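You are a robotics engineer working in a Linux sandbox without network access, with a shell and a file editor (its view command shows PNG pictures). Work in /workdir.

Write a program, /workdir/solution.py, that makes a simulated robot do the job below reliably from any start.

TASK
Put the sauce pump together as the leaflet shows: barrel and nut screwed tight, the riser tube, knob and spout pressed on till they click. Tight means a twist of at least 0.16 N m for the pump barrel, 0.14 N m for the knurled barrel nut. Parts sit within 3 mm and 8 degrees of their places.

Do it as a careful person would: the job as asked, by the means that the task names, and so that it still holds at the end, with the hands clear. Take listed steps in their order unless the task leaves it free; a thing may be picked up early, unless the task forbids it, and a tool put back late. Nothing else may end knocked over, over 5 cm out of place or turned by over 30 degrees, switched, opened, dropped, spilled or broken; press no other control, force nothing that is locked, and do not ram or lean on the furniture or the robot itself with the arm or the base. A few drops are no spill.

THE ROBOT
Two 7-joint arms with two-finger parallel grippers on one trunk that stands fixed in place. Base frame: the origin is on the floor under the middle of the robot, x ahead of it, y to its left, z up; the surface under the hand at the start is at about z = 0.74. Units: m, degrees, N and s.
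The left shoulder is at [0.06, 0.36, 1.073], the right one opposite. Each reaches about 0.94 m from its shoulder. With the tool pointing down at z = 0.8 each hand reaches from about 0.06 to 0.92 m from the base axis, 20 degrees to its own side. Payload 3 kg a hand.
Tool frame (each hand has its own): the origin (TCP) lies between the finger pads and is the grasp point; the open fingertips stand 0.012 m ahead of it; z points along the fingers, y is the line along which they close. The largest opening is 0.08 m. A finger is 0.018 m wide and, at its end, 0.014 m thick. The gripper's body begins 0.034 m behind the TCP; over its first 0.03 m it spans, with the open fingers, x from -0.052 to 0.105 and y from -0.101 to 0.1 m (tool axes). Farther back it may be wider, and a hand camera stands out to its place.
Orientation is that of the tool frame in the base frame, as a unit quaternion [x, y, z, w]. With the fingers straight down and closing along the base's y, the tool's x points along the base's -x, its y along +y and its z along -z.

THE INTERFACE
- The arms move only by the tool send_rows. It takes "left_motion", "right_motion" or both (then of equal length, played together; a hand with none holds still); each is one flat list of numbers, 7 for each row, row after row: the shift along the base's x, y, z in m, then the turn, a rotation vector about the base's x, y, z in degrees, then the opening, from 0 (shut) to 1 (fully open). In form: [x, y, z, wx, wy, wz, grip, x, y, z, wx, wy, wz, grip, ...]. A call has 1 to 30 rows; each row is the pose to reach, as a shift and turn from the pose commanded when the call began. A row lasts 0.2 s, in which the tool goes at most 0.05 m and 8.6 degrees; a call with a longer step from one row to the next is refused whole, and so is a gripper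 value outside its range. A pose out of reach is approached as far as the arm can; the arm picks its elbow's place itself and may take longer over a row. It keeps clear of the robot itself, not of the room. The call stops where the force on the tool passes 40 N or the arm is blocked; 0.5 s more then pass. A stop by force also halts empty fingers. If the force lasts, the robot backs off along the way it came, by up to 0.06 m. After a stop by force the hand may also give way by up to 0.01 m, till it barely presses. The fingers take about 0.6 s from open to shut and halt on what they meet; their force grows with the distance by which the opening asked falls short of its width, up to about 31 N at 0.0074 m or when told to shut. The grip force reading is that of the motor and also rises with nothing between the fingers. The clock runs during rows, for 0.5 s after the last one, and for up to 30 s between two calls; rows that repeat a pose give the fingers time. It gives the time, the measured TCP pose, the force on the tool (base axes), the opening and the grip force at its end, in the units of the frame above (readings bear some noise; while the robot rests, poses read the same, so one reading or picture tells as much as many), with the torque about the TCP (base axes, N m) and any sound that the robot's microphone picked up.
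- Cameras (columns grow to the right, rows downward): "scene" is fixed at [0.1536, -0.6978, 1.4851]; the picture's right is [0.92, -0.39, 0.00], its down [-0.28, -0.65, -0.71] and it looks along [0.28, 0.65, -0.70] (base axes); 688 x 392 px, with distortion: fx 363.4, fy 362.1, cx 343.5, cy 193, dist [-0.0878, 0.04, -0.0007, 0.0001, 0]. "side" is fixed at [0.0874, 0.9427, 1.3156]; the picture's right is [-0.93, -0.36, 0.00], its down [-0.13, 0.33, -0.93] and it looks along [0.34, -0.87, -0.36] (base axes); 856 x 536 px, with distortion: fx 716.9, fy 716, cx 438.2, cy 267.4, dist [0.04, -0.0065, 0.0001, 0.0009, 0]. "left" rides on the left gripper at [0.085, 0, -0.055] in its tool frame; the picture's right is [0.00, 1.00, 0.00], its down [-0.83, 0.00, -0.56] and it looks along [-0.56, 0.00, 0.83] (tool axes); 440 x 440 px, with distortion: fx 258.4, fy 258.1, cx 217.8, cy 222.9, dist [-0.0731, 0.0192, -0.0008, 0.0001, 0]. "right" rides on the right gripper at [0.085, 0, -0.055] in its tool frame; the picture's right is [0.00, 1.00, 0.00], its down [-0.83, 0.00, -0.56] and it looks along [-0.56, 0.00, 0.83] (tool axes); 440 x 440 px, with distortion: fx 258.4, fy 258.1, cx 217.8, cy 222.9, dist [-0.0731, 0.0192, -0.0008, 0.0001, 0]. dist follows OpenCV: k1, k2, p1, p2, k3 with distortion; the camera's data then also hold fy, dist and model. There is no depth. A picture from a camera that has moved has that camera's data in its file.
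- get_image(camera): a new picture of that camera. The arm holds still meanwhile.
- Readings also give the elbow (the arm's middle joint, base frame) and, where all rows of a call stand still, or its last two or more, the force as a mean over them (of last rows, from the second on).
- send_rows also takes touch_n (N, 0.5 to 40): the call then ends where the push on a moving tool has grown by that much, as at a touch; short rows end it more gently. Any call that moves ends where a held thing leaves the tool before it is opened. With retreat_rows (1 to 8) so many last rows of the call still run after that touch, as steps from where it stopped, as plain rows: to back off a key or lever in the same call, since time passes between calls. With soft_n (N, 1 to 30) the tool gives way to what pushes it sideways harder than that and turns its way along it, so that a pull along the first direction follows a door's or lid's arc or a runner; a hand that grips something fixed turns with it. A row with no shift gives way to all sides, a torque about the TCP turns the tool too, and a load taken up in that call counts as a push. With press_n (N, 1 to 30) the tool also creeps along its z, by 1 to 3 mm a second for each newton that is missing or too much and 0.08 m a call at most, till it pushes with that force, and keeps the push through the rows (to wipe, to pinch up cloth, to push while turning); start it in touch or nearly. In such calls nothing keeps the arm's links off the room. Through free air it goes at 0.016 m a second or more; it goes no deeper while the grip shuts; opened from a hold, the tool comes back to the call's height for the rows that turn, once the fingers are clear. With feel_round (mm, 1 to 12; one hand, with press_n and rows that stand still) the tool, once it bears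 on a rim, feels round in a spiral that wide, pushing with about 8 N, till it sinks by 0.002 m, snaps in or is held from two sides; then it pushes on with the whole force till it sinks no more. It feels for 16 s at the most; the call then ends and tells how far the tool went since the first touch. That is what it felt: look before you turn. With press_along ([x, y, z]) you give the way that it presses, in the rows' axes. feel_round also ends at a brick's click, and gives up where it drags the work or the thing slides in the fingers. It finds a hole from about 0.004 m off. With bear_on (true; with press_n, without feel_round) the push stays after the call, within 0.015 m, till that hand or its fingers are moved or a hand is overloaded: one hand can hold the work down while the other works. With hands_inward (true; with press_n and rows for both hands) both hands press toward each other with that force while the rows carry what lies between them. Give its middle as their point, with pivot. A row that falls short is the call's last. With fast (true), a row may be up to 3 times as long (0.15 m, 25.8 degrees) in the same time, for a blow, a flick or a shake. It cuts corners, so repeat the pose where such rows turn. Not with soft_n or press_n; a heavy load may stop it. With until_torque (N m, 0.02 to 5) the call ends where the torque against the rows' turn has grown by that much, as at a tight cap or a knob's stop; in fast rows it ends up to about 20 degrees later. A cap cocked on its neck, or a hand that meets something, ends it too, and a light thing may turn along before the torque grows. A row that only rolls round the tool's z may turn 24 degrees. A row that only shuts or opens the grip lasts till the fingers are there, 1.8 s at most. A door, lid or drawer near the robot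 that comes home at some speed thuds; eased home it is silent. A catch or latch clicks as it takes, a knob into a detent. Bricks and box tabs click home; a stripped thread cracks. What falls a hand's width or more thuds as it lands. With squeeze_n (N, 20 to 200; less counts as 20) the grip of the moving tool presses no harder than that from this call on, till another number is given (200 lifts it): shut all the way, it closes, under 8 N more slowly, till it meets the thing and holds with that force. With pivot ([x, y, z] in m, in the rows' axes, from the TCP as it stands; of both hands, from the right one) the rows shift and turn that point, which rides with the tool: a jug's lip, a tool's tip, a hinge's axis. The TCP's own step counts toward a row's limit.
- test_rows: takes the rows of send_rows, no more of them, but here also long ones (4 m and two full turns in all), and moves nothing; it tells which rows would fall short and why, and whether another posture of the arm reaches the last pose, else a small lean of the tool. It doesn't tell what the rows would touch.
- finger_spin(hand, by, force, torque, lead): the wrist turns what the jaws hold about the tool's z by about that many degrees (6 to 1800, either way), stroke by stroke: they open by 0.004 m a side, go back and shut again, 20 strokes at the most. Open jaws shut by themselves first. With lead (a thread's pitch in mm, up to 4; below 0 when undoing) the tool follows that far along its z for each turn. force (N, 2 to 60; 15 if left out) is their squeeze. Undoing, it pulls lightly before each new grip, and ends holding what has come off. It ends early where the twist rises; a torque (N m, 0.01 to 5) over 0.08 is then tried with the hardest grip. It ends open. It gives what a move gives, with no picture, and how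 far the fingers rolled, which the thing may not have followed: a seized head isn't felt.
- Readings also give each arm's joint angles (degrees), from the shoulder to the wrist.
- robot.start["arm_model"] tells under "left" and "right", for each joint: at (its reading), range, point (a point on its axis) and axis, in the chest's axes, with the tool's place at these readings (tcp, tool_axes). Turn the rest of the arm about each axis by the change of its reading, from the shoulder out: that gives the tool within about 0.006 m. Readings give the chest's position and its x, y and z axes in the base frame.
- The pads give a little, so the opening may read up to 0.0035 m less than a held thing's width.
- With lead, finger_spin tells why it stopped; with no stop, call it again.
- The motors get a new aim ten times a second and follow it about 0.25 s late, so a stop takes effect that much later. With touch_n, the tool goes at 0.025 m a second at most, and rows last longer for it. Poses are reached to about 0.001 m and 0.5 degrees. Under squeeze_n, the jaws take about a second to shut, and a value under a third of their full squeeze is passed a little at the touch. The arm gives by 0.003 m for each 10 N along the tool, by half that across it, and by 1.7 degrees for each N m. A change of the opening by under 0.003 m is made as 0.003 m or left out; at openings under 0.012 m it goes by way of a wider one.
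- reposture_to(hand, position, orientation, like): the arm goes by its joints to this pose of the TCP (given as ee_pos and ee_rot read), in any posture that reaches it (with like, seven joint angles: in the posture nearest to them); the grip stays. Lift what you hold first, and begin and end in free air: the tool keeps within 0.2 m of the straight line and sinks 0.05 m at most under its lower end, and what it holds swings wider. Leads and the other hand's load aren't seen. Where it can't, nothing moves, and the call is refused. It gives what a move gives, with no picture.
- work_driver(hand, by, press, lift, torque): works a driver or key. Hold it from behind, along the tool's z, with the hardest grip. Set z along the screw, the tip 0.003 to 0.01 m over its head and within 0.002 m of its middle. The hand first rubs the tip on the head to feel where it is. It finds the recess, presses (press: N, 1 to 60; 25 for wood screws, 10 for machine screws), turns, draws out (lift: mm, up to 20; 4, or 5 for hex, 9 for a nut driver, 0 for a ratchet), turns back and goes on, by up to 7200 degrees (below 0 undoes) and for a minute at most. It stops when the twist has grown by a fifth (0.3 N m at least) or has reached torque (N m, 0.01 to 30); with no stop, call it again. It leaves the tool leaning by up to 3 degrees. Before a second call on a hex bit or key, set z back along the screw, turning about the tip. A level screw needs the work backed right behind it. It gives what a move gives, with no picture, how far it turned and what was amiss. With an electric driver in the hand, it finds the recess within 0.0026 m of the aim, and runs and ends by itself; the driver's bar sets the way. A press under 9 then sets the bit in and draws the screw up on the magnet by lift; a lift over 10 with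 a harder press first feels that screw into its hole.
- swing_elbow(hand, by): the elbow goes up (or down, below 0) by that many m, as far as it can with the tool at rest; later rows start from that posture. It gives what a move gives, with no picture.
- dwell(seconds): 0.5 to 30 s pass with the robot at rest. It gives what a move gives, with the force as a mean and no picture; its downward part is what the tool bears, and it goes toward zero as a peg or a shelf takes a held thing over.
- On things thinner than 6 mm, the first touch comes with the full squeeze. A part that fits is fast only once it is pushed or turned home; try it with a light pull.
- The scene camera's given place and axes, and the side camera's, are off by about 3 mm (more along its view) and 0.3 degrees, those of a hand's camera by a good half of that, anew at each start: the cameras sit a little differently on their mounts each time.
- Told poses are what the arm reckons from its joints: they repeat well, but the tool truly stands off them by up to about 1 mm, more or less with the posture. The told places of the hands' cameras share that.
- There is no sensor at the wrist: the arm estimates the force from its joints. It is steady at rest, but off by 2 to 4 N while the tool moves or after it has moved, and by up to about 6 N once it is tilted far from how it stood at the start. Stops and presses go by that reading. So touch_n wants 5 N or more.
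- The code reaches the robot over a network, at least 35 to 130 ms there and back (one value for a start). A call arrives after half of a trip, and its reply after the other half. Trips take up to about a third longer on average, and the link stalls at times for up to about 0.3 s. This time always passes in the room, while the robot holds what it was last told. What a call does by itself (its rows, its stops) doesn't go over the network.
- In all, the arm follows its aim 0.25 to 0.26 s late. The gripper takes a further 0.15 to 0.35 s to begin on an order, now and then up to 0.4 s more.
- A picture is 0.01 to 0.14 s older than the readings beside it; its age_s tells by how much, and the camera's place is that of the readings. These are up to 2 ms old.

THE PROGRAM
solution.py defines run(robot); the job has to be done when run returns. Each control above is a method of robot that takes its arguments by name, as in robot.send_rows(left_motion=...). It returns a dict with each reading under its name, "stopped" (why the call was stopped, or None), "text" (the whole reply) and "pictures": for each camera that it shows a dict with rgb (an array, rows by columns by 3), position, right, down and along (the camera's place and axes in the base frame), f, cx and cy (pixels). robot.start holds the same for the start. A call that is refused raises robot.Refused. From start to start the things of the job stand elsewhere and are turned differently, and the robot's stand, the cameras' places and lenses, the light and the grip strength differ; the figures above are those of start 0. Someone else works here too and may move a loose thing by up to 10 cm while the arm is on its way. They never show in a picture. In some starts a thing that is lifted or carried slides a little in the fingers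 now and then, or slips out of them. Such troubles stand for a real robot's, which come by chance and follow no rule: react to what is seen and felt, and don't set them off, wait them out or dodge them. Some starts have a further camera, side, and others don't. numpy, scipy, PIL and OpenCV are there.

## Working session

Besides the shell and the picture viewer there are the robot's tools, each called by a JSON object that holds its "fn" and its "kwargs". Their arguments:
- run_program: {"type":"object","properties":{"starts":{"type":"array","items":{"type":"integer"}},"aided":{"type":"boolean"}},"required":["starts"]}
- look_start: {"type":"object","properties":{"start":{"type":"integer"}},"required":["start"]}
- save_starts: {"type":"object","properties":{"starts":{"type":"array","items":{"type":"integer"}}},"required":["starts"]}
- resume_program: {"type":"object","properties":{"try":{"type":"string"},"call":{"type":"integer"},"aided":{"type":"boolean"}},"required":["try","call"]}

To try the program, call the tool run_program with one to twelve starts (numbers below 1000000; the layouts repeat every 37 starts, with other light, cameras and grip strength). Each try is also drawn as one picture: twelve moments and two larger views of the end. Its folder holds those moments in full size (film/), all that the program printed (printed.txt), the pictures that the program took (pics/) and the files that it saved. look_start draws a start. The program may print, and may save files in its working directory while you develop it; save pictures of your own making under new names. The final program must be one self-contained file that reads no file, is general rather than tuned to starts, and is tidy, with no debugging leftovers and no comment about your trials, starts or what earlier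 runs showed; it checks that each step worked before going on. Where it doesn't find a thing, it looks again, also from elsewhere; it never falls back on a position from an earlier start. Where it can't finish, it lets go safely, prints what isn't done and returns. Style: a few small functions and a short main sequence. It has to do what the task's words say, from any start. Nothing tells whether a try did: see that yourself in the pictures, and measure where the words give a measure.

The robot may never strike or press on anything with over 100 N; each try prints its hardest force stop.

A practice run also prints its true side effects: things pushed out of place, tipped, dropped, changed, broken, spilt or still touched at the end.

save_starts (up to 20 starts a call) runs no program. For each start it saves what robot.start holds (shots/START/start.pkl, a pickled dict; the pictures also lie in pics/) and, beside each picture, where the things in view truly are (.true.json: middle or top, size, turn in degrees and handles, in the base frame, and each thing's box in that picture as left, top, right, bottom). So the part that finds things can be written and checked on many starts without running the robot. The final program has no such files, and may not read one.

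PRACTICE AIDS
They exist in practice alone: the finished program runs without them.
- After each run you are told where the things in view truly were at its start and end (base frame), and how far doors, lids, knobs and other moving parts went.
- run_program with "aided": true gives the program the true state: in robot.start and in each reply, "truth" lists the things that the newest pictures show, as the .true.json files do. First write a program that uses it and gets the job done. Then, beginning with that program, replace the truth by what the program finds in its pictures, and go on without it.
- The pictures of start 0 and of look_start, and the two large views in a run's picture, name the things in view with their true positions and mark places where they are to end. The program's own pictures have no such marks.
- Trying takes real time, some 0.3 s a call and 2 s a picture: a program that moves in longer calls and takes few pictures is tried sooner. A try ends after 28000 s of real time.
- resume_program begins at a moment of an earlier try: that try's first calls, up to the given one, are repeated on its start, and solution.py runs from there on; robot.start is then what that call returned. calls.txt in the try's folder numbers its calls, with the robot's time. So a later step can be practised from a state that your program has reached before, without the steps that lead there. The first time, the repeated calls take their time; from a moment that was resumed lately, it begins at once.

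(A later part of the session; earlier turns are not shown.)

```bash
cd /workdir && cat src/00_head.py src/10_solids.py src/20_parts.py
```

```text
"""Assembles the sauce pump in the order of its leaflet.

Every part has a solid model. The hand cameras find a part by fitting the model's
edges to their pictures; the same models serve to choose grasps that touch nothing else.
Poses are 4 x 4 matrices in the base frame, in metres.
"""
import collections
import copy
import functools
import heapq
import itertools

import cv2
import numpy as np
from scipy.spatial import cKDTree
from scipy.spatial.transform import Rotation

MM = 0.001
TABLE_Z = 0.74
HANDS = ("left", "right")
RANDOM = np.random.default_rng(0)


class Trouble(Exception):
    """A step could not be done."""


# ---------------------------------------------------------------- poses

def shift(x=0.0, y=0.0, z=0.0):
    pose = np.eye(4)
    pose[:3, 3] = x, y, z
    return pose


def turn(x=0.0, y=0.0, z=0.0):
    """The turn by a rotation vector in degrees."""
    pose = np.eye(4)
    pose[:3, :3] = cv2.Rodrigues(np.radians([x, y, z]))[0]
    return pose


def pose_from(position, axes):
    return shift(*position) @ turn(*Rotation.from_matrix(np.transpose(axes)).as_rotvec(degrees=True))


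def inverse(pose):
    return np.linalg.inv(pose)


def carry(pose, points):
    return np.asarray(points) @ pose[:3, :3].T + pose[:3, 3]


def rotation_vector(pose):
    return Rotation.from_matrix(pose[:3, :3]).as_rotvec(degrees=True)


def unit(v):
    return v / (np.linalg.norm(v, axis=-1, keepdims=True) + 1e-12)


def apart(a, b):
    """The distance between two poses."""
    return np.linalg.norm(a[:3, 3] - b[:3, 3])


def turn_between(a, b):
    """The angle between two poses."""
    return np.degrees(np.arccos(np.clip((a[:3, :3] * b[:3, :3]).sum() / 2 - 0.5, -1, 1)))


def angle(a, b):
    return np.degrees(np.arctan2(np.linalg.norm(np.cross(a, b)), np.dot(a, b)))


def swing(a, b):
    """The shortest turn that takes direction a to direction b."""
    axis = np.cross(a, b)
    if np.linalg.norm(axis) < 1e-9:
        axis = np.cross(a, [0.6, 0.8, 0.01])
    return turn(*unit(axis) * angle(a, b))


def about(point, motion):
    """The motion, taken about the point instead of the origin."""
    return shift(*point) @ motion @ shift(*-np.asarray(point))


def spun(pose, frame, angles):
    """The pose, turned by each of the angles about the z axis of a frame in it."""
    return [pose @ frame @ turn(z=degrees) @ inverse(frame) for degrees in angles]


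def heading(pose):
    return np.degrees(np.arctan2(pose[1, 0], pose[0, 0]))


def wrapped(degrees):
    return (degrees + 180) % 360 - 180


def lines(*corners, step=0.045):
    """Poses a row apart that lead in straight lines from the first corner through the others, and come to rest at each."""
    poses = []
    for start, end in zip(corners, corners[1:]):
        count = int(np.ceil(max(apart(start, end) / step, turn_between(start, end) / 7.5) - 1e-4))
        way, spin = (end - start)[:3, 3], rotation_vector(end @ inverse(start))
        poses += [shift(*way * share) @ about(start[:3, 3], turn(*spin * share)) @ start for share in np.linspace(0, 1, count + 1)[1:]] + [end] * (count > 0)
    return poses


UP = np.array([0.0, 0.0, 1.0])
DOWN = turn(y=180)


# ---------------------------------------------------------------- solids
# An edge is a row of point, tangent and bulge. A crease has no bulge; the flank of something
# round lies on its axis and is seen that far to the side of it.

def circle(radius, z, centre=(0, 0), spacing=2 * MM):
    a = np.linspace(0, 2 * np.pi, max(10, int(2 * np.pi * radius / spacing)), endpoint=False)
    c, s = np.cos(a), np.sin(a)
    return np.c_[centre[0] + radius * c, centre[1] + radius * s, z + 0 * a, -s, c, 0 * a, 0 * a]


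def segment(a, b, spacing=2 * MM):
    a, b = np.asarray(a, float), np.asarray(b, float)
    count = max(1, int(np.linalg.norm(b - a) / spacing))
    share = (np.arange(count)[:, None] + 0.5) / count
    return np.c_[a + share * (b - a), np.tile(unit(b - a), (count, 1)), np.zeros(count)]


def flanks(axis, radius):
    """The two edges of something round about that axis."""
    return np.vstack([np.c_[axis[:, :6], np.broadcast_to(side * radius, len(axis))] for side in (1, -1)])


def carry_edges(pose, edges):
    return np.c_[carry(pose, edges[:, :3]), edges[:, 3:6] @ pose[:3, :3].T, edges[:, 6]]


def within_planes(start, way, low, high):
    """The stretch of each ray that lies between two planes."""
    way = np.where(abs(way) < 1e-9, 1e-9, way)
    a, b = (low - start) / way, (high - start) / way
    return np.minimum(a, b), np.maximum(a, b)


def within_cylinder(start, way, radius):
    """The stretch of each ray that lies in an upright, endless cylinder."""
    a = (way ** 2).sum(1) + 1e-12
    middle = -(start * way).sum(1) / a
    half = np.sqrt(np.maximum(middle ** 2 - ((start ** 2).sum(1) - radius ** 2) / a, 0))
    return middle - half, middle + half


class Solid:
    """A box or cylinder with upright holes, in its own frame. Subclasses take millimetres."""
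    frame, holes, radius, edges = np.eye(4), (), None, np.zeros((0, 7))

    def at(self, x=0, y=0, z=0, turned=np.eye(4)):
        self.frame = shift(x * MM, y * MM, z * MM) @ turned
        return self

    def moved(self, pose):
        twin = copy.copy(self)
        twin.frame = pose @ self.frame
        return twin

    def hides(self, start, way, reach):
        """Which rays pass through the material."""
        inset = 0.25 * MM
        near, far = within_planes(start, way, self.low + inset, self.high - inset)
        near, far = np.maximum(near.max(1), 0), np.minimum(far.min(1), reach)
        if self.radius:
            enter, leave = within_cylinder(start[:, :2], way[:, :2], self.radius - inset)
            near, far = np.maximum(near, enter), np.minimum(far, leave)
        length = far - near
        for x, y, r in self.holes:
            enter, leave = within_cylinder(start[:, :2] - (x, y), way[:, :2], r + inset)
            length = length - np.maximum(np.minimum(far, leave) - np.maximum(near, enter), 0)
        return length > 1e-5

    def distance(self, points):
        """Distance from the material, below zero inside it."""
        gap = np.maximum(self.low - points, points - self.high)
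        if self.radius:
            gap = np.c_[np.hypot(points[:, 0], points[:, 1]) - self.high[0], gap[:, 2]]
        for x, y, r in self.holes:
            gap[:, 0] = np.maximum(gap[:, 0], r - np.hypot(points[:, 0] - x, points[:, 1] - y))
        return np.linalg.norm(np.maximum(gap, 0), axis=1) + np.minimum(gap.max(1), 0)

    def outline(self, eye, up):
        """The edges where that eye sees them, but for flanks that face the ground and merge with it."""
        points, tangents, bulge = self.edges[:, :3], self.edges[:, 3:6], self.edges[:, 6:]
        aside = np.cross(tangents, eye - points)
        ratio = np.clip(bulge / (np.linalg.norm(aside, axis=1, keepdims=True) + 1e-9), -1, 1)
        aside = unit(aside)
        out = bulge * (aside * np.sqrt(1 - ratio ** 2) + ratio * np.cross(aside, tangents))
        return np.c_[points + out, tangents, 0 * bulge][(abs(ratio[:, 0]) < 1) & (out @ up > -0.15 * abs(bulge[:, 0]) - 0.9 * MM)]

    def skin(self, spacing):
        """Points all over the surface."""
        axes = [np.linspace(a, b, int(np.ceil((b - a) / spacing)) + 1) for a, b in zip(self.low, self.high)]
        grid = np.stack(np.meshgrid(*axes), -1).reshape(-1, 3)
        points = grid[((grid == self.low) | (grid == self.high)).any(1)]
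        if self.radius:
            points[:, :2] /= np.maximum(np.hypot(*points[:, :2].T) / self.high[0], 1)[:, None]
        return carry(self.frame, points[Solid.distance(self, points) < 0.1 * MM])


class Box(Solid):
    def __init__(self, low, high, holes=(), corner=0, spacing=2, drawn=True):
        self.low, self.high, self.holes = np.array(low) * MM, np.array(high) * MM, np.array(holes) * MM
        self.corners = np.array(list(itertools.product(*zip(self.low, self.high))))
        edges = [circle(r, z, (x, y)) for x, y, r in self.holes for z in (self.low[2], self.high[2])]
        for axis, i, j in itertools.product(range(2 if corner else 3), range(2), range(2)) if drawn else ():
            a, b = (np.where(np.roll([end, i, j], axis), self.high, self.low) for end in (0, 1))
            edges.append(segment(a + np.eye(3)[axis] * corner * MM, b - np.eye(3)[axis] * corner * MM, spacing * MM))
        self.edges = np.vstack([self.edges, *edges])


class Tube(Solid):
    """A cylinder or cone from z0 to z1; rims tells which of its ends show as edges."""

    def __init__(self, radius, z0, z1, bore=0, top=None, rims=(0, 1)):
        radii, ends = np.array([radius, top or radius]) * MM, np.array([z0, z1]) * MM
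        self.radius, self.holes = radii.min(), [(0, 0, bore * MM)] if bore else ()
        self.low, self.high = np.r_[-radii.max(), -radii.max(), ends[0]], np.r_[radii.max(), radii.max(), ends[1]]
        self.corners = np.vstack([circle(r, z)[:, :3] for r, z in zip(radii, ends)])
        axis = segment(UP * ends[0], UP * ends[1])
        sides = [] if top else [flanks(axis, self.radius)]
        self.edges = np.vstack(sides + [circle(r, ends[i]) for i in rims for r in (radii[i], bore * MM) if r])


def pipe(a, b, radius, rims=()):
    """A rod between two points."""
    way = np.subtract(b, a)
    return Tube(radius, 0, np.linalg.norm(way), rims=rims).at(*a, swing(UP, way))


class Ball(Tube):
    """A mirror ball. Its rim mirrors the ground; what shows is the mirrored room, like a smaller ball a little higher up."""

    def __init__(self, radius):
        super().__init__(radius, 0, 2 * radius)
        self.edges = circle(self.radius, 1.3 * self.radius)
        self.edges[:, :2], self.edges[:, 6] = 0, 0.77 * self.radius

    def hides(self, start, way, reach):
        return np.zeros(len(start), bool)

    def distance(self, points):
        return np.linalg.norm(points - UP * self.radius, axis=1) - self.radius

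    def outline(self, eye, up):
        centre = self.edges[0, :3]
        return carry_edges(shift(*centre) @ swing(UP, eye - centre), circle(self.edges[0, 6], 0, spacing=MM))


class Coil(Tube):
    def __init__(self, radius, wire, height, turns):
        super().__init__(radius, 0, height, radius - 2 * wire)
        a, middle = np.linspace(0, 2 * np.pi * turns, 20 * turns), (radius - wire) * MM
        path = np.c_[middle * np.cos(a), middle * np.sin(a), np.linspace(wire, height - wire, len(a)) * MM]
        windings = [np.c_[path, unit(np.gradient(path, axis=0)), 0 * a], circle(middle, path[0, 2]), circle(middle, path[-1, 2])]
        self.edges = flanks(np.vstack(windings), wire * MM)

    def hides(self, start, way, reach):
        return np.zeros(len(start), bool)


class Drawing(Box):
    """A box that is known by the lines on it rather than by its own edges."""

    def __init__(self, low, high, lines, spacing):
        super().__init__(low, high, drawn=False)
        self.edges = np.vstack([segment(np.array(a) * MM, np.array(b) * MM, spacing * MM) for a, b in lines])


def hidden(points, eye, bodies):
    """Which points the bodies, as (solids, pose) pairs, hide from the eye."""
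    reach = np.linalg.norm(eye - points, axis=1)
    way, covered = (eye - points) / reach[:, None], np.zeros(len(points), bool)
    for solids, pose in bodies:
        for solid in solids:
            back = inverse(pose @ solid.frame)
            covered |= solid.hides(carry(back, points), way @ back[:3, :3].T, reach)
    return covered


def gaps(points, bodies):
    """How far each point is from the nearest of the bodies."""
    nearest = np.ones(len(points))
    for solids, pose in bodies:
        for solid in solids:
            local = carry(inverse(pose @ solid.frame), points)
            near = ((local > solid.low - 0.03) & (local < solid.high + 0.03)).all(1)
            if near.any():
                nearest[near] = np.minimum(nearest[near], solid.distance(local[near]))
    return np.minimum(nearest, 0.03)


def least_gaps(points, poses, bodies):
    """For each pose of the points, how near the nearest of them is to the bodies."""
    poses = np.reshape(poses, (-1, 4, 4))
    carried = (poses[:, :3, :3] @ points.T + poses[:, :3, 3:]).transpose(0, 2, 1)
    return gaps(carried.reshape(-1, 3), bodies).reshape(carried.shape[:2]).min(1)


def outline_of(solids, pose, eye):
    frames = [pose @ solid.frame for solid in solids]
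    return np.vstack([carry_edges(frame, solid.outline(carry(inverse(frame), eye), frame[2, :3])) for solid, frame in zip(solids, frames)])


def skin_of(solids, spacing):
    return np.vstack([solid.skin(spacing) for solid in solids])


def sparse(points, count):
    """So many of the points, as far from each other as can be."""
    chosen, distance = [], np.linalg.norm(points - points.mean(0), axis=1)
    for _ in range(count):
        chosen.append(points[distance.argmax()])
        distance = np.minimum(distance if len(chosen) > 1 else 1, np.linalg.norm(points - chosen[-1], axis=1))
    return np.array(chosen)


def corners_of(solids):
    return np.vstack([carry(solid.frame, solid.corners) for solid in solids])


def middle_of(solids):
    corners = corners_of(solids)
    return (corners.min(0) + corners.max(0)) / 2


def top_of(solids, pose):
    return carry(pose, corners_of(solids))[:, 2].max()


# ---------------------------------------------------------------- the things, in millimetres, each from the middle of its foot
# The table and the wall at its end are given from the middle of the lid board.

SOCKET_GAP = 66.3
SLAB = ((-155, -110, 0), (155, 110, 12.5))
LEAFLET_GRID = ([((0, y, 14.5), (0, y, 275.5)) for y in range(-200, 201, 80)]
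                + [((0, -200, z), (0, 200, z)) for z in (6, 14.5, 101.5, 188.5, 275.5)])
SHAPES = {
    "table": [Box((-225, -430, -100), (600, 1200, 0), drawn=False)],
    "wall": [Box((-1000, -1430, 0), (1000, -430, 1000), drawn=False)],
    "barrel board": [Box(*SLAB, spacing=4), Tube(7.7, 13, 21, 4.8, rims=(1,)).at(-115, 0), Tube(7.7, 13, 21, 4.8, rims=(1,)).at(-115, -70),
                     Tube(18.4, 13, 20.5, rims=(1,)).at(-110, 68), Tube(15.3, 20.5, 24, rims=(1,)).at(-110, 68),
                     Tube(10.9, 13, 27, rims=(1,)).at(-19.5, -50), Tube(15.2, 13, 27, rims=(1,)).at(100, 60),
                     Tube(15.8, 13, 35, 11.6, rims=(1,)).at(100, -50)],
    "lid board": [Box(*SLAB, spacing=4), Tube(5, 13, 21, rims=(1,)).at(-85, -75), Tube(5.5, 13, 24, rims=(1,)).at(0, -75),
                  Box((60, -63, 13), (140, -57, 25)), Box((60, 56, 13), (140, 62, 25))],
    "leaflet": [Drawing((0, -210, 0), (60, 210, 308), LEAFLET_GRID, 6).at(turned=turn(y=30))],
    "print": [Box((0, -210, 22), (1, 210, 308), drawn=False).at(turned=turn(y=30))],
    "block": [Box((-50, -99.2, 0), (50, 50.8, 5.5), corner=12), Box((-8.8, -49, 5.5), (8.8, -26, 23.3)),
              Tube(26.8, 5.5, 28.5, 12.7), Tube(26.8, 28.5, 48, 22.1, rims=(1,)),
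              Tube(17, 5.5, 27.5, 9.8).at(y=-SOCKET_GAP), Tube(17, 27.5, 48, 12.7, rims=(1,)).at(y=-SOCKET_GAP)],
    "large ball": [Ball(11)],
    "small ball": [Ball(8)],
    "seal": [Tube(20.2, 0, 5.6, 17.3)],
    "barrel": [Tube(19.9, 0, 70, 16.8, rims=(0,)), Tube(25.9, 70, 73, 16.8), Tube(20, 73, 89, 16.8)],
    "riser": [Tube(10.9, 0, 76), Tube(15.9, 76, 79.5), Tube(10.9, 79.5, 125), Tube(6.8, 125, 137, 4.7)],
    "lid": [Box((-48.2, -104.2, 0), (48.2, 45.8, 2.5), [(0, 0, 20.8), (0, -SOCKET_GAP, 11.8)]),
            Box((-50.7, -104.2, 0), (-48.2, 45.8, 13.7)), Box((48.2, -104.2, 0), (50.7, 45.8, 13.7))],
    "spring": [Coil(16, 1.2, 55, 7)],
    "plunger": [Tube(16.4, 0, 12.3), Tube(6.9, 12.3, 96), Tube(3.9, 96, 107.5)],
    "nut": [Tube(25.2, 0, 14, 20.4, rims=(0,)), Tube(25.2, 14, 18, 7.8, rims=(1,))],
    "yellow collar": [Tube(14.9, 0, 12, 7.5)],
    "green collar": [Tube(14.9, 0, 12, 7.5)],
    "knob": [Tube(18.9, 0, 18), Tube(18.9, 18, 24, top=13, rims=(1,))],
    "spout": [Tube(11.9, 0, 24, 7.8, rims=(0,)), Tube(11.9, 24, 28, top=8), pipe((-11, 0, 20.1), (-73, 0, 28.8), 5.6),
              pipe((-73, 0, 28.8), (-84, 0, 21.7), 5.6), pipe((-84, 0, 21.7), (-84.5, 0, 6.7), 5.6, rims=(1,))],
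}
SPOUT_PIPE = shift(-11 * MM, 0, 20.1 * MM) @ turn(y=-82)
BOARDS = {"barrel board": ("block", "seal", "barrel", "plunger", "spring", "riser", "large ball", "small ball"),
          "lid board": ("yellow collar", "green collar", "lid", "knob", "nut", "spout")}
FIXTURES = ("table", "wall", "leaflet", *BOARDS)
BALLS = ("large ball", "small ball")
LONG = ("barrel", "riser", "spring", "plunger")
ALIKE_AT_BOTH_ENDS = ("seal", "spring", "yellow collar", "green collar")
LEVELS = (0, 13, 22)
COLOURS = {"seal": "red", "knob": "black", "yellow collar": "yellow", "green collar": "green"}
ROLLS = collections.defaultdict(lambda: (0, 0, 30, 55, 90, 180), {
    "block": (0,), "large ball": (0,), "small ball": (0,), "lid": (0, 0, 10, -10), "spout": range(0, 360, 30),
    **dict.fromkeys(LONG, (0, 82, 90, 98))})

# In the leaflet's order: where each part ends in the block's frame, what it goes onto, and how low the tool may follow it.
Place = collections.namedtuple("Place", "y z mate lowest", defaults=(0,))
PLACES = {
    "large ball": Place(0, 6, "block", 62),
    "small ball": Place(-SOCKET_GAP, 12, "block", 62),
    "seal": Place(0, 30, "block", 49),
    "barrel": Place(0, 36, "block"),
    "riser": Place(-SOCKET_GAP, 30, "block"),
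    "lid": Place(0, 110, "riser"),
    "spring": Place(0, 30, "barrel", 142),
    "plunger": Place(0, 85, "barrel"),
    "nut": Place(0, 114, "plunger", 163),
    "yellow collar": Place(0, 132, "plunger", 163),
    "green collar": Place(0, 144, "plunger", 171),
    "knob": Place(0, 183, "plunger"),
    "spout": Place(-SOCKET_GAP, 155, "riser"),
}
SCREWED, PRESSED, KEYED = ("barrel", "nut"), ("riser", "knob", "spout"), ("lid", "spout")
SUNK = (*BALLS, "seal", "spring")
THREAD_LENGTH, THREAD_PITCH, STROKE_STEP = 6 * MM, 2 * MM, 6
TIGHT = 0.18  # N m
TRIES = 8

OPEN = 0.08
ARM_GIVE = 1.7  # degrees for each N m
CAMERA = shift(0.085, 0, -0.055) @ turn(y=-34.24) @ turn(z=90)
PAD_LINES = [((9.3, 1, 9.13), (9.3, 12.3, 9.13)), ((9.3, 2, -5.72), (9.3, 7.5, -5.72)), ((9.3, 9.12, -4.7), (9.17, 9.12, 7.9)),
             ((9.3, 14, -4.7), (9.12, 14, 7.9)), ((-8.1, 1.5, -5.79), (-8.1, 7, -5.79)), ((-7, 8.2, -5.72), (8.3, 8.2, -5.72))]
PAD_EDGES = [Drawing((0, 0, 0), (0, 0, 0), [[(x, side * (40 + y), z) for x, y, z in line] for line in PAD_LINES for side in (1, -1)], 1)]
PALM = [Box((-21, -102, -66), (21, 102, -34)), Box((-31, -102, -100), (31, 102, -66)), Box((-52, -17, -83), (-21, 17, -43)),
        Box((68, -15, -88), (108, 15, -48)), Box((21, -15, -100), (90, 15, -75)), Tube(45, -260, -100), Box((-25, 0, -150), (25, 90, -110))]


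def fingers(width, extra=0):
    """The fingers in the tool frame at that opening, grown by extra millimetres."""
    inner = width / MM / 2
    steps = ((9, 0, 14, -6, 12), (10.5, 3, 19, -18, -6), (10.5, 7, 26, -34, -18))
    return [Box((-x - extra, inner + near - extra, z0 - extra), (x + extra, inner + far + extra, z1 + extra), drawn=False).at(turned=turn(z=side))
            for x, near, far, z0, z1 in steps for side in (0, 180)]
```

```bash
cd /workdir && cat src/70_steps.py src/90_main.py
```

```text
# ---------------------------------------------------------------- handling parts

def take(hand, name, tool, grasp):
    """Goes in from standing off, and grips."""
    hand.settle(standing_off(tool, 0.025))
    sink = 3 * MM * (name == "seal")
    left = hand.creep(standing_off(tool, -sink))
    if left < sink + 2.5 * MM:
        hand.jaws(grasp.shut)
        if hand.grips() and abs(hand.read("gripper_width") - grasp.width) < 3 * MM:
            hand.part, hand.grasp = name, grasp
            hand.hold = shift(*(inverse(hand.pose) @ tool)[:3, 3] * (1, 0, 1)) @ inverse(grasp.pose)
            return
    width = hand.read("gripper_width")
    hand.jaws(grasp.ready)
    hand.creep(standing_off(tool))
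    raise Trouble(f"the {hand.side} hand missed the {name}: {left / MM:.0f} mm short, {width / MM:.0f} mm open")


def measure_hold(hand, picture):
    """Fits the held part to a picture of the hand's own camera."""
    if hand.part not in (*BALLS, "seal"):
        pose = hand.pose @ hand.hold
        slack = leeway(1.5, 1.5, 1, 4) * (1, 0.1, 1, 0.1, 1, 1)
        slid = [pose, *(hand.pose @ shift(x * MM, 0, z * MM) @ hand.hold for x, z in ((5, 0), (-5, 0), (0, 5), (0, -5), (0, 10)))]
        slid += spun(pose, hand.grasp.frame, (-24, -12, 12, 24)) * (hand.part == "spout")
        fitted, share = best_fit(SHAPES[hand.part], slid, [picture], slack, reaches=COARSE[2:], pivot=hand.grasp.frame, favour=1.2)
        if share > 0.2:
            hand.hold = inverse(hand.pose) @ fitted


def pick(cell, name):
    """Finds a part and lifts it; gives the hand that holds it."""
    scene, pictures = cell.scene, locate(cell, name)
    hand, tool, grasp = choose_pick(cell, name)
    if name == "lid":
        study(cell, hand)
    hand.opening = grasp.ready
    cell.use(hand).travel(standing_off(tool), tool)
    before, picture = scene.poses[name], hand.look()
    pose = scene.refine(name, before, [*pictures, picture])[0]
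    correction = carry(pose @ inverse(before), tool[:3, 3]) - tool[:3, 3]
    if scene.refine(name, pose, [picture])[1] < GLIMPSED or np.linalg.norm(correction) > 5 * MM:
        raise Trouble(f"the {name} is not where it was")
    take(hand, name, shift(*correction) @ tool, grasp)
    del scene.poses[name]
    hand.move(shift(z=0.05) @ hand.aim, step=0.01)
    measure_hold(hand, hand.look())
    return hand


def meet(cell, giver):
    """Holds the part out where the other hand can reach it; gives that hand's grasp."""
    for pose, grasp in meetings(cell.use(giver), giver.part, giver.grasp, giver.hold):
        if giver.arrives(pose, standing_off(pose, 0.08)):
            return grasp
    name = giver.part
    put_down(cell, giver)
    raise Trouble(f"the {name} can't be handed over as it is held")


def hand_over(cell, giver):
    """Passes the part to the other hand, which takes it from its top end."""
    name, taker = giver.part, giver.other
    grasp = meet(cell, giver)
    measure_hold(giver, giver.look())
    held = giver.pose @ giver.hold
    taker.opening = grasp.ready
    taker.travel(standing_off(held @ grasp.pose, 0.1), held @ grasp.pose)
    taker.move(standing_off(held @ grasp.pose))
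    seen = fit(SHAPES[name], held, [taker.look()], leeway(1.5, 1.5, 1, 1), giver.bodies()[:1], COARSE[2:])[0]
    try:
        take(taker, name, seen @ grasp.pose, grasp)
    except Trouble:
        taker.move(standing_off(taker.aim, 0.06))
        raise
    giver.release(giver.grasp.ready)
    giver.move(standing_off(giver.aim, 0.08))
    measure_hold(cell.use(taker), taker.look())
    return taker


def put_down(cell, hand):
    """Stands or lays what the hand holds on the freest spot of its board."""
    scene, name, skin = cell.scene, cell.use(hand).part, hand.skin()
    axis = (DOWN @ hand.hold @ hand.grasp.frame)[:3, 2]
    level = swing(axis, axis * (1, 1, 0) if abs(axis[2]) < 0.5 else axis * UP) @ DOWN
    level[2, 3] = 13 * MM - carry(level, skin)[:, 2].min()
    spots = carry(scene.poses[list(BOARDS)[hand.sign < 0]], list(itertools.product(np.linspace(-0.09, 0.06, 6), np.linspace(-0.06, 0.06, 5), [0])))
    taken = cKDTree(np.vstack([carry(pose, skin_of(solids, 10 * MM)) for solids, pose in scene.screens() if solids]))
    tool = max((shift(*spot) @ turn(z=hand.easy_yaw(spot) + roll) @ level for spot in spots for roll in (0, 45, -45, 90, -90)),
               key=lambda tool: taken.query(carry(tool, skin[::3]))[0].min())
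    hand.travel(shift(z=0.03) @ tool, tool)
    hand.creep(shift(z=-0.02) @ tool)
    scene.poses[name] = hand.pose @ hand.hold
    hand.release(hand.grasp.ready)
    hand.move(shift(z=0.05) @ hand.aim)


def lower(hand, name, goal):
    """Lowers the part to the goal, feeling for the way in where it lands on a rim; tells whether it got there."""
    beyond = 0 if PLACES[name].lowest else 5 * MM
    for feeling in (True, False):
        left = hand.creep(shift(z=goal[2, 3] - beyond - hand.aim[2, 3]) @ hand.aim) - beyond
        if left > 3.5 * MM and feeling:
            hand.follow([hand.aim] * 3, press_n=10, feel_round=3, press_along=[0, 0, -1])
        if hand.pose[2, 3] - goal[2, 3] < 3.5 * MM:
            return not beyond or left > -4 * MM
    return False


def press(hand, clicks):
    """Pushes the held part down till one more click has been heard; tells whether it has."""
    rest = hand.read("contact_force")[2]
    for _ in range(12):
        if hand.link.clicks > clicks or hand.read("contact_force")[2] > rest + 31:
            break
        hand.follow([shift(z=-1.2 * MM) @ hand.aim] * 2)
    hand.follow([shift(z=hand.pose[2, 3] - hand.aim[2, 3]) @ hand.aim] * 2)
    return hand.link.clicks > clicks


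def set_in(cell, hand):
    """Carries the held part to the assembly, sets it in and lets go."""
    scene, name, clicks = cell.scene, hand.part, cell.link.clicks
    for _, tool, spin in settings(cell.use(hand), name, hand.grasp, hand.hold):
        if hand.arrives(hovering(scene, name, tool, hand.hold), tool):
            break
    else:
        put_down(cell, hand)
        raise Trouble(f"the {name} can't be set in as it is held")
    picture = hand.look()
    measure_hold(hand, picture)
    if name != "lid" and not measure_block(scene, [picture], [(SHAPES[name], hand.pose @ hand.hold)]):
        raise Trouble("the block is not where it was")
    goal = setting_in(name, scene.place(name) @ spin, hand.hold)
    above = hovering(scene, name, goal, hand.hold)
    hand.settle(above)
    if not lower(hand, name, goal) or name in PRESSED and not press(hand, clicks):
        height = hand.pose[2, 3] - goal[2, 3]
        hand.creep(shift(z=above[2, 3] - hand.aim[2, 3]) @ hand.aim)
        raise Trouble(f"the {name} did not go home; it stayed {height / MM:.0f} mm above its place")
    hand.release(loose_opening(hand.grasp))
    scene.poses[name], scene.wound[name] = scene.place(name), 0
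    hand.move(shift(z=0.03) @ hand.aim, step=0.015)


def push_home(cell, name):
    """Presses on a part that stands loose in its place, with the shut fingertips."""
    scene, hand = cell.scene, cell.active
    top = np.r_[scene.place(name)[:2, 3], top_of(SHAPES[name], scene.place(name)) + 12 * MM]
    tool = min((tool_at(*top, yaw=yaw) for yaw in range(0, 360, 15)), key=lambda tool: hand.strain(tool) + crowding(tool, 0, scene.bodies(name)))
    hand.opening = 0
    hand.travel(standing_off(tool, 0.02))
    hand.creep(shift(z=-4 * MM) @ tool)
    clicked = press(hand, cell.link.clicks)
    hand.move(standing_off(tool, 0.02))
    if not clicked:
        raise Trouble(f"the {name} did not click")


def turn_once(hand, stroke, degrees, opening, axis):
    """Grips, turns so far along the stroke and comes back open; gives the turn and the twist that the part took at its end.
    The twist shows in the wrist's torque, and in how far the arm springs back as the jaws open."""
    hand.jaws(0)
    gripped = hand.grips()
    if gripped and hand.follow(stroke[1:-2][:round(degrees / STROKE_STEP)], until_torque=0.35):
        hand.follow([about(axis, turn(z=-more)) @ hand.aim for more in (2, 4, 6, 6)])
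    loaded, torque = hand.pose, hand.read("wrist_torque")[2]
    hand.jaws(opening)
    twists = torque - hand.read("wrist_torque")[2], rotation_vector(loaded @ inverse(hand.pose))[2] / ARM_GIVE
    reached = np.argmin([turn_between(pose, hand.aim) for pose in stroke])
    hand.follow(lines(hand.aim, stroke[reached]) + stroke[reached::-1])
    return gripped * reached * STROKE_STEP, gripped * np.mean(twists)


def reach_round(cell, name, opening):
    """Brings an open hand round a screwed part; gives the hand and its stroke."""
    hand, stroke = choose_stroke(cell, name, opening)
    cell.use(hand).opening = opening
    hand.travel(*strokes_ahead(stroke))
    if hand.creep(stroke[0]) > 3 * MM:
        raise Trouble(f"something is in the way at the {name}")
    return hand, stroke


def screw(cell, name):
    """Turns a part clockwise till two strokes in a row find it tight. Each stroke is centred on the block as it then stands,
    and short at the thread's end, so that it doesn't drag the block round. An arm that drifts toward its limits begins anew."""
    scene, twists, opening = cell.scene, [0], (HANDLES[name][0].width + 13) * MM
    hand, stroke = reach_round(cell, name, opening)
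    while min(twists[-2:]) < TIGHT and len(twists) < 45:
        if len(twists) > 1 and hand.arm.trace(hand.joints, stroke + stroke[::-1])[1][0] == np.inf:
            hand.move(standing_off(hand.aim))
            hand, stroke = reach_round(cell, name, opening)
        before = scene.place(name)
        if not measure_block(scene, [hand.look()]):
            break
        scene.poses[name] = scene.place(name)
        stroke = [shift(*(scene.place(name) - before)[:2, 3]) @ pose for pose in stroke]
        hand.move(stroke[0])
        thread_left = max(0, 360 * THREAD_LENGTH / THREAD_PITCH - scene.wound[name]) * (twists[-1] < TIGHT)
        degrees, twist = turn_once(hand, stroke, thread_left + 24, opening, scene.place(name)[:3, 3])
        scene.wound[name] += degrees
        twists.append(twist)
    hand.move(standing_off(hand.aim))
    if min(twists[-2:]) < TIGHT:
        raise Trouble(f"the {name} did not get tight")


# ---------------------------------------------------------------- the job

def was_over_its_place(scene, name):
    point = scene.last_known(name)
    return point is not None and "block" in scene.poses and np.hypot(*(point - scene.place(name)[:3, 3])[:2]) < 0.03


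def bring(cell, name):
    """Gets a part into its place, from wherever it is. One that was let go or lost over the assembly may be there already."""
    scene, hand = cell.scene, next((hand for hand in cell.hands if hand.part), None)
    landed = not hand and was_over_its_place(scene, name)
    if hand or landed or "block" not in scene.poses:
        study(cell, hand.other if hand else cell.active)
    if landed and (scene.wound[name] > 90 or height_in_place(cell, name) is not None):
        scene.poses[name] = scene.place(name)
    else:
        hand = hand or pick(cell, name)
        set_in(cell, hand if hand.grasp.final else hand_over(cell, hand))


def install(cell, name):
    """Does one step of the leaflet, and tries again where something goes wrong."""
    scene, clicks = cell.scene, cell.link.clicks
    for attempt in range(TRIES):
        try:
            if attempt:
                cell.stand_back()
            bring(cell, name)
            if name in SCREWED:
                screw(cell, name)
            if name in PRESSED and cell.link.clicks == clicks:
                push_home(cell, name)
            height = height_in_place(cell, name)
            if height is not None and abs(height) < 3 * MM:
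                scene.mounted[name] = inverse(scene.poses["block"]) @ scene.place(name)
                scene.poses.pop(name, None)
                return
            raise Trouble(f"the {name} is not seen in its place")
        except Trouble as trouble:
            print(f"Trying again: {trouble}.")
            cell.active.failures.append(cell.active.aim)
    raise Trouble(f"the {name} is not in its place after {TRIES} tries")


def clear_away(cell):
    for hand in sorted(cell.hands, key=lambda hand: bool(hand.part)):
        try:
            if hand.part:
                put_down(cell, hand)
            hand.park()
        except Trouble as trouble:
            print(f"While clearing away: {trouble}.")


def run(robot):
    cell = Cell(robot)
    try:
        survey(cell)
        for name in PLACES:
            install(cell, name)
        print("The pump is assembled.")
    except Trouble as trouble:
        print(f"Stopped: {trouble}. Not done:", ", ".join(name for name in PLACES if name not in cell.scene.mounted))
    clear_away(cell)
```

```bash
cd /workdir && cat src/60_grasps.py src/55_looking.py
```

```text
# ---------------------------------------------------------------- choosing grasps
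# A handle is a round stretch of a part that the jaws can close on (or open into). The tool may spin round it, be pitched
# from along it to across it, stand back from it, and roll to pinch it by its faces. Only a final grasp, from the part's
# top end, can set it in; the others serve to hand it over or to get it out of a tight spot.

Handle = collections.namedtuple("Handle", "frame width pitches backs spins inside rolls cost", defaults=(None, None, (0,), 0))
Grasp = collections.namedtuple("Grasp", "pose frame width ready shut final cost")
ALONG, ACROSS = (0, 15, -15), (90, -90, 72, -72, 108, -108)
ANYHOW = (*ALONG, 30, -30, 42, -42, 54, -54, *ACROSS, 150, -150, 180)
STANDOFF = 0.04


def up_by(millimetres, y=0):
    return shift(0, y * MM, millimetres * MM)


def along_shank(heights, width, backs, frame=np.eye(4)):
    """Handles for taking a long part across, the first being the best."""
    return [Handle(frame @ up_by(z), width, ACROSS, backs, cost=0.4 * index) for index, z in enumerate(heights)]


HANDLES = {
    "large ball": [Handle(up_by(11), 22, (0,), (8,))],
    "small ball": [Handle(up_by(8), 16, (0,), (8,))],
    "seal": [Handle(up_by(5), 3, (0,), (12,), inside=(0, 7))],
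    "barrel": [Handle(up_by(81), 40, ALONG, (7.5,)), *along_shank((35, 20, 50), 40, (0, 4))],
    "riser": [Handle(up_by(112), 22, ALONG, (0,)), *along_shank((55, 42, 30, 63, 18, 93, 105), 22, (1, 4, 7.5)),
              Handle(up_by(77.75), 3.5, (90,), (23.3,), rolls=(90, -90), cost=5)],
    "lid": [Handle(up_by(8, -29), 70.5, (0,), (8,), (90, 270), (60, 80))],
    "spring": [Handle(up_by(44), 31.5, ALONG, (6,)), *along_shank((15, 27), 31.5, (0, 4))],
    "plunger": [Handle(up_by(85), 13.6, ALONG, (3,)), *along_shank((45, 30, 60, 80), 13.6, (2, 5, 8))],
    "nut": [Handle(up_by(9), 49.6, ANYHOW, (7, 9, 11))],
    "yellow collar": [Handle(up_by(6), 29.4, ANYHOW, (8.5, 10.5, 12.5))],
    "green collar": [Handle(up_by(6), 29.4, ANYHOW, (8.5, 10.5, 12.5))],
    "knob": [Handle(up_by(9), 37.5, ANYHOW, (8, 10))],
    "spout": [Handle(up_by(18), 23.6, ALONG, (7, 9), (0, 180, 12, -12, 168, 192)),
              *along_shank((50, 40, 30), 11.2, (4, 6.5, 9), SPOUT_PIPE),
              Handle(up_by(4), 23.6, ACROSS, (3, 7), (90, 270, 70, 250, 110, 290), cost=4)],
}


def grasps_of(name, pose):
    """All grasps of a part that lies in that pose, in the part's frame."""
    for handle in HANDLES[name]:
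        spins = handle.spins or np.degrees(np.arctan2(*(pose @ handle.frame)[2, 1::-1])) + np.arange(0, 360, 15)
        openings = [handle.inside] if handle.inside else [(handle.width + room, 0) for room in (16, 7)]
        for spin, pitch, roll in itertools.product(spins, handle.pitches, handle.rolls):
            frame, final = handle.frame @ turn(z=spin), abs(pitch) < 60
            tool, cost = frame @ turn(y=-pitch) @ DOWN @ turn(z=roll), handle.cost + (abs(pitch) / 10 if final else 7 + abs(abs(pitch) - 90) / 40)
            for back, (ready, shut) in itertools.product(handle.backs, openings):
                tight = (back - handle.backs[0]) / 3 + 1.5 * (ready < openings[0][0])
                yield Grasp(tool @ up_by(-back), frame, handle.width * MM, ready * MM, shut * MM, final, cost + tight)


def loose_opening(grasp):
    """The opening that lets the part go."""
    return grasp.ready if grasp.shut else grasp.width + 6 * MM


def standing_off(tool, distance=STANDOFF):
    return tool @ shift(z=-distance)


def cheapest(options, count, extra=lambda *option: 0):
    """The cheapest of the options (cost, hand, tool pose, ...), leaving out those much like a cheaper one.
    An extra cost is worked out only for those that come into question."""
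    queue, taken = sorted((option[0], index, False) for index, option in enumerate(options)), []
    while queue and queue[0][0] < np.inf and len(taken) < count:
        cost, index, complete = heapq.heappop(queue)
        hand, tool, *rest = options[index][1:]
        if any(hand is other and apart(tool, like) < 8 * MM and turn_between(tool, like) < 12 for other, like in taken):
            continue
        if complete:
            taken.append((hand, tool))
            yield hand, tool, *rest
        else:
            heapq.heappush(queue, (cost + extra(hand, tool, *rest), index, True))


def setting_in(name, place, hold):
    """The tool's pose at the end of setting a part in, before any turning."""
    tool = shift(z=THREAD_LENGTH * (name in SCREWED)) @ place @ inverse(hold)
    return shift(z=max(0, place[2, 3] + (PLACES[name].lowest - PLACES[name].z) * MM - tool[2, 3])) @ tool


def hovering(scene, name, tool, hold):
    """That pose raised till the part is just over its mate."""
    return shift(z=top_of(*mate_of(scene, name)) + 12 * MM - (tool @ hold)[2, 3]) @ tool


def setting_cost(hand, name, grasp, hold, tool):
    """A cost for the gripper's nearness to the assembly at that pose, and for the arm's effort."""
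    room = crowding(tool, max(loose_opening(grasp), grasp.width), hand.scene.bodies(name))
    return room + hand.effort(hovering(hand.scene, name, tool, hold), tool) / 2 if room < np.inf else room


def settings(hand, name, grasp, hold):
    """The ways to set the part in, the easiest first: the hand, the tool's pose and the part's turn about its own axis."""
    options = []
    for spin in [turn(z=spin) for spin in range(0, 1 if name in KEYED else 360, 15)]:
        tool = setting_in(name, hand.scene.place(name) @ spin, hold)
        options.append((hand.strain(tool), hand, tool, spin))
    return cheapest(options, 12, lambda _, tool, spin: setting_cost(hand, name, grasp, hold, tool))


def keyed_cost(hand, name, grasp):
    """What a grasp will cost when a part that goes in only one way round is set in."""
    if name not in KEYED or not grasp.final:
        return 0
    tool = setting_in(name, hand.scene.place(name), inverse(grasp.pose))
    return hand.strain(tool) + setting_cost(hand, name, grasp, inverse(grasp.pose), tool)


def meetings(giver, name, held, hold):
    """The giver's poses and the taker's grasps for handing a part over, the easiest first."""
    taker, giving, options = giver.other, [(PALM + fingers(held.ready), np.eye(4))], []
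    for grasp in grasps_of(name, hold):
        taken = hold @ grasp.pose
        cost = grasp.cost + crowding(taken, grasp.ready, giving) if grasp.cost < 2.3 else np.inf
        cost += keyed_cost(taker, name, grasp) if cost < np.inf else 0
        for slew, spin in itertools.product((0, 30, -30), range(0, 360, 20)) if cost < np.inf else ():
            toward = carry(turn(z=slew), (0, -giver.sign, 0))
            pose = turn(*toward * spin) @ swing(UP - taken[:3, 2], toward)
            if max(pose[2, 2], (pose @ taken)[2, 2]) < 0.1:
                lowest = min(carry(tool, PALM_SKIN[::10])[:, 2].min() for tool in (pose, pose @ taken))
                pose = shift(0.58, 0, giver.scene.level() - min(lowest, -0.08)) @ pose
                askew = sum(abs(tool[0, 2] - 0.15) for tool in (pose, pose @ taken))
                options.append((cost + giver.strain(pose) + taker.strain(pose @ taken) + 2 * askew, taker, pose @ taken, pose, grasp))
    for _, tool, pose, grasp in cheapest(options, 30):
        if giver.effort(pose, standing_off(pose, 0.08)) + taker.effort(standing_off(tool, 0.1), tool) < np.inf:
            yield pose, grasp


def choose_pick(cell, name):
    """The hand, tool pose and grasp for picking a part up; if possible so that it can then be set in or handed over."""
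    scene, options, makeshifts = cell.scene, [], []
    found, bodies = scene.poses[name], scene.bodies(name)
    for pose in [found] + [found @ about(middle_of(SHAPES[name]), DOWN)] * (name in ALIKE_AT_BOTH_ENDS):
        for grasp in grasps_of(name, pose):
            tool = pose @ grasp.pose
            if tool[2, 2] < -0.64:
                options += [(grasp.cost + hand.strain(tool) + 4 * (hand is not cell.nearer(tool[:3, 3])), hand, tool, grasp) for hand in cell.hands]
    for hand, tool, grasp in cheapest(options, 150, lambda hand, tool, grasp: crowding(tool, grasp.ready, bodies) + min(keyed_cost(hand, name, grasp), 8)):
        if crowding(standing_off(tool), grasp.ready, bodies) + hand.effort(standing_off(tool), tool, shift(z=0.1) @ tool) < np.inf:
            if any((settings if grasp.final else meetings)(hand, name, grasp, inverse(grasp.pose))):
                return hand, tool, grasp
            makeshifts.append((hand, tool, grasp))
    if not makeshifts:
        raise Trouble(f"there is no way to grasp the {name}")
    return makeshifts[0]


def strokes_ahead(stroke):
    """The poses that try out a stroke: from standing off, and twice forth and back."""
    return standing_off(stroke[0]), *(stroke[::3] + stroke[::-3]) * 2


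def choose_stroke(cell, name, opening):
    """A hand and the tool poses of a long and easy stroke that turns a screwed part clockwise."""
    place, bodies, options = shift(z=THREAD_LENGTH / 2) @ cell.scene.place(name), cell.scene.bodies(name), []
    grips = [up_by(91) @ DOWN] if name == "barrel" else [up_by(15) @ turn(y=pitch) @ DOWN @ up_by(-6) for pitch in (44, -44)]
    for hand, grip in itertools.product(cell.hands, grips):
        tools = [place @ turn(z=-STROKE_STEP * index) @ grip for index in range(360 // STROKE_STEP)]
        costs = [crowding(tool, opening, bodies) + hand.strain(tool) for tool in tools]
        for count, first in itertools.product((36, 24, 18, 12), range(0, len(tools), 3)):
            arc = np.arange(first, first + count) % len(tools)
            stroke = [shift(z=-THREAD_PITCH * step / len(tools)) @ tools[index] for step, index in enumerate(arc)]
            options.append((np.take(costs, arc).mean() + 60 / count, hand, stroke[0], stroke))
    for hand, _, stroke in cheapest(options, 1, lambda hand, _, stroke: hand.effort(*strokes_ahead(stroke))):
        return hand, stroke
    raise Trouble(f"there is no way to turn the {name}")


# ---------------------------------------------------------------- finding things

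# The share of a part's edges that has to show. In the assembly, more is asked of parts whose edges lie close to those of others.
GLIMPSED, RECOGNISED = 0.18, 0.25
IN_PLACE = collections.defaultdict(lambda: 0.3, {**dict.fromkeys((*BALLS, "spring"), 0.2), **dict.fromkeys(("seal", "plunger", "green collar"), 0.38)})


class Cell:
    """The two hands and the scene before them."""

    def __init__(self, robot):
        self.link, self.scene = Link(robot), Scene()
        self.hands = [Hand(self.link, self.scene, side) for side in HANDS]
        self.hands[0].other, self.hands[1].other = self.hands[::-1]
        self.active = self.hands[0]

    def use(self, hand):
        hand.other.park()
        self.active = hand
        return hand

    def stand_back(self):
        for hand in sorted(self.hands, key=lambda hand: bool(hand.part)):
            hand.park()

    def nearer(self, point):
        """The hand on the point's side of the gap between the boards."""
        return self.hands[int(point[1] < np.mean([self.scene.poses[board][1, 3] for board in BOARDS]))]

    def observer(self, point):
        hand = self.nearer(point)
        return self.use(hand.other if hand.part else hand)


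def look_round(hand, centre):
    return list(hand.views(centre, (110, 20, -70, -140), 0.25, 0.06))


def find_boards(cell):
    """Looks over the table till both boards show; gives each hand's pictures."""
    pictures = [[], []]
    for x, y in ((0.42, 0.25), (0.32, 0.33), (0.55, 0.2)):
        for hand, own in zip(cell.hands, pictures):
            hand.travel(tool_at(x, y * hand.sign - 0.05, 1.12))
            own.append(hand.look())
        slabs = blue_slabs(sum(pictures, []))
        if len(slabs) == len(BOARDS):
            cell.scene.poses.update(zip(BOARDS, slabs), table=slabs[1], wall=slabs[1])
            return pictures
    raise Trouble("the boards are not to be seen")


def survey(cell):
    """Calibrates the hand cameras and finds the boards, the leaflet and all parts that show."""
    scene, pictures = cell.scene, find_boards(cell)
    for hand, board, own in zip(cell.hands, BOARDS, pictures):
        own += look_round(cell.use(hand), scene.poses[board][:3, 3])
        hand.calibrate(own)
        scene.poses[board] = fit(SHAPES[board][:1], scene.poses[board], own, leeway(10, 0.01, 0.01, 3), reaches=COARSE)[0]
    leaflet, share = find_leaflet(pictures[0][:-2] + pictures[1][:-2], [(SHAPES[board], scene.poses[board]) for board in BOARDS])
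    if share > 0.25:
        scene.poses["leaflet"] = leaflet
    for (board, names), own in zip(BOARDS.items(), pictures):
        for name in names:
            spot(scene, name, own, scene.poses[board][:3, 3])


def spot(scene, name, pictures, centre):
    pose, share = scene.find(name, pictures, centre, 0.33)
    if share > GLIMPSED:
        scene.poses[name] = pose
    return share > GLIMPSED


def inspect(cell, name, roll=0):
    """Looks at a thing from close by; gives the pictures if it is about where it was thought to be."""
    scene = cell.scene
    middle = carry(scene.poses[name], middle_of(scene.solids(name)))
    pictures = list(cell.observer(middle).views(middle, (roll - 50, roll + 50), 0.07))
    pose, share = scene.find(name, pictures, middle, 0.035)
    if share > RECOGNISED:
        scene.poses[name] = pose
        return pictures
    scene.decoys[name].append(middle)


def missing(scene, name, pictures):
    """Whether pictures that should show a part don't."""
    solids, screens = scene.solids(name), scene.screens(name)
    shown = [picture for picture in pictures if len(picture.edges_of(solids, scene.poses[name], screens)) > 20]
    return len(shown) > 2 and scene.refine(name, scene.poses[name], shown)[1] < 0.18


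def locate(cell, name):
    """Finds a thing where it was, else round there, else anywhere on the table; gives close pictures of it."""
    scene = cell.scene
    pictures = name in scene.poses and inspect(cell, name)
    boards = [scene.poses[board][:3, 3] for board in sorted(BOARDS, key=lambda board: name not in BOARDS[board])]
    centres = [scene.last_known(name), *boards, *(np.mean(boards, 0) + (x, y, 0) for x, y in itertools.product((-0.12, 0.12), (0, 0.4, -0.4)))]
    for centre, roll in zip([centre for centre in centres if centre is not None], itertools.cycle((0, 80, -80))):
        if pictures:
            break
        around = look_round(cell.observer(centre), centre)
        moved = [part for part in PLACES if part != name and part in scene.poses and missing(scene, part, around)]
        for part in moved:
            scene.traces[part] = scene.poses.pop(part)[:3, 3]
        found = spot(scene, name, around, centre)
        for part in moved:
            spot(scene, part, around, centre)
        pictures = found and inspect(cell, name, roll)
    if not pictures:
        raise Trouble(f"the {name} is not to be found")
    return pictures


def mate_of(scene, name):
    """The solids and pose of what a part goes onto."""
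    mate = PLACES[name].mate
    return SHAPES[mate], scene.poses["block"] @ scene.mounted.get(mate, np.eye(4))


def measure_block(scene, pictures, held=()):
    """Fits the assembly to close pictures; tells whether it is about where it was."""
    guesses, screens = spun(scene.poses["block"], np.eye(4), (0, -3, 3, -6, 6, -10)), [*held, *scene.screens("block")]
    pose, share = best_fit(scene.solids("block"), guesses, pictures, leeway(2, 0.3, 0.01, 1), screens, COARSE[2:], favour=1.1)
    if share > RECOGNISED and apart(pose, scene.poses["block"]) < 8 * MM:
        scene.poses["block"] = pose
        return True
    return False


def study(cell, hand):
    """Measures the assembly with an empty hand, and looks for it if it has gone."""
    scene = cell.scene
    if "block" in scene.poses:
        top = np.r_[carry(scene.poses["block"], (0, -SOCKET_GAP * MM / 2, 0))[:2], top_of(scene.solids("block"), scene.poses["block"])]
        if measure_block(scene, list(cell.use(hand).views(top, (50, -50), 0.05, -0.02))):
            return
    locate(cell, "block")


def height_in_place(cell, name):
    """How far above its place the part is seen in the assembly, or None if it isn't."""
    scene = cell.scene
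    top = np.r_[scene.place(name)[:2, 3], top_of(SHAPES[name], scene.place(name))]
    for picture in cell.active.views(top, (0, 90, -90), 0.06, -0.07 if name in SUNK else 0):
        measure_block(scene, [picture], [(SHAPES[name], scene.place(name))])
        guesses = [shift(z=lift) @ scene.place(name) for lift in np.linspace(0, THREAD_LENGTH, 3 if name in SCREWED else 1)]
        pose, share = best_fit(SHAPES[name], guesses, [picture], leeway(0.7, 1, 0.01, 1), scene.screens(name))
        offset = (pose - scene.place(name))[:3, 3]
        if share > IN_PLACE[name] and np.hypot(*offset[:2]) < 3 * MM:
            return offset[2]
```

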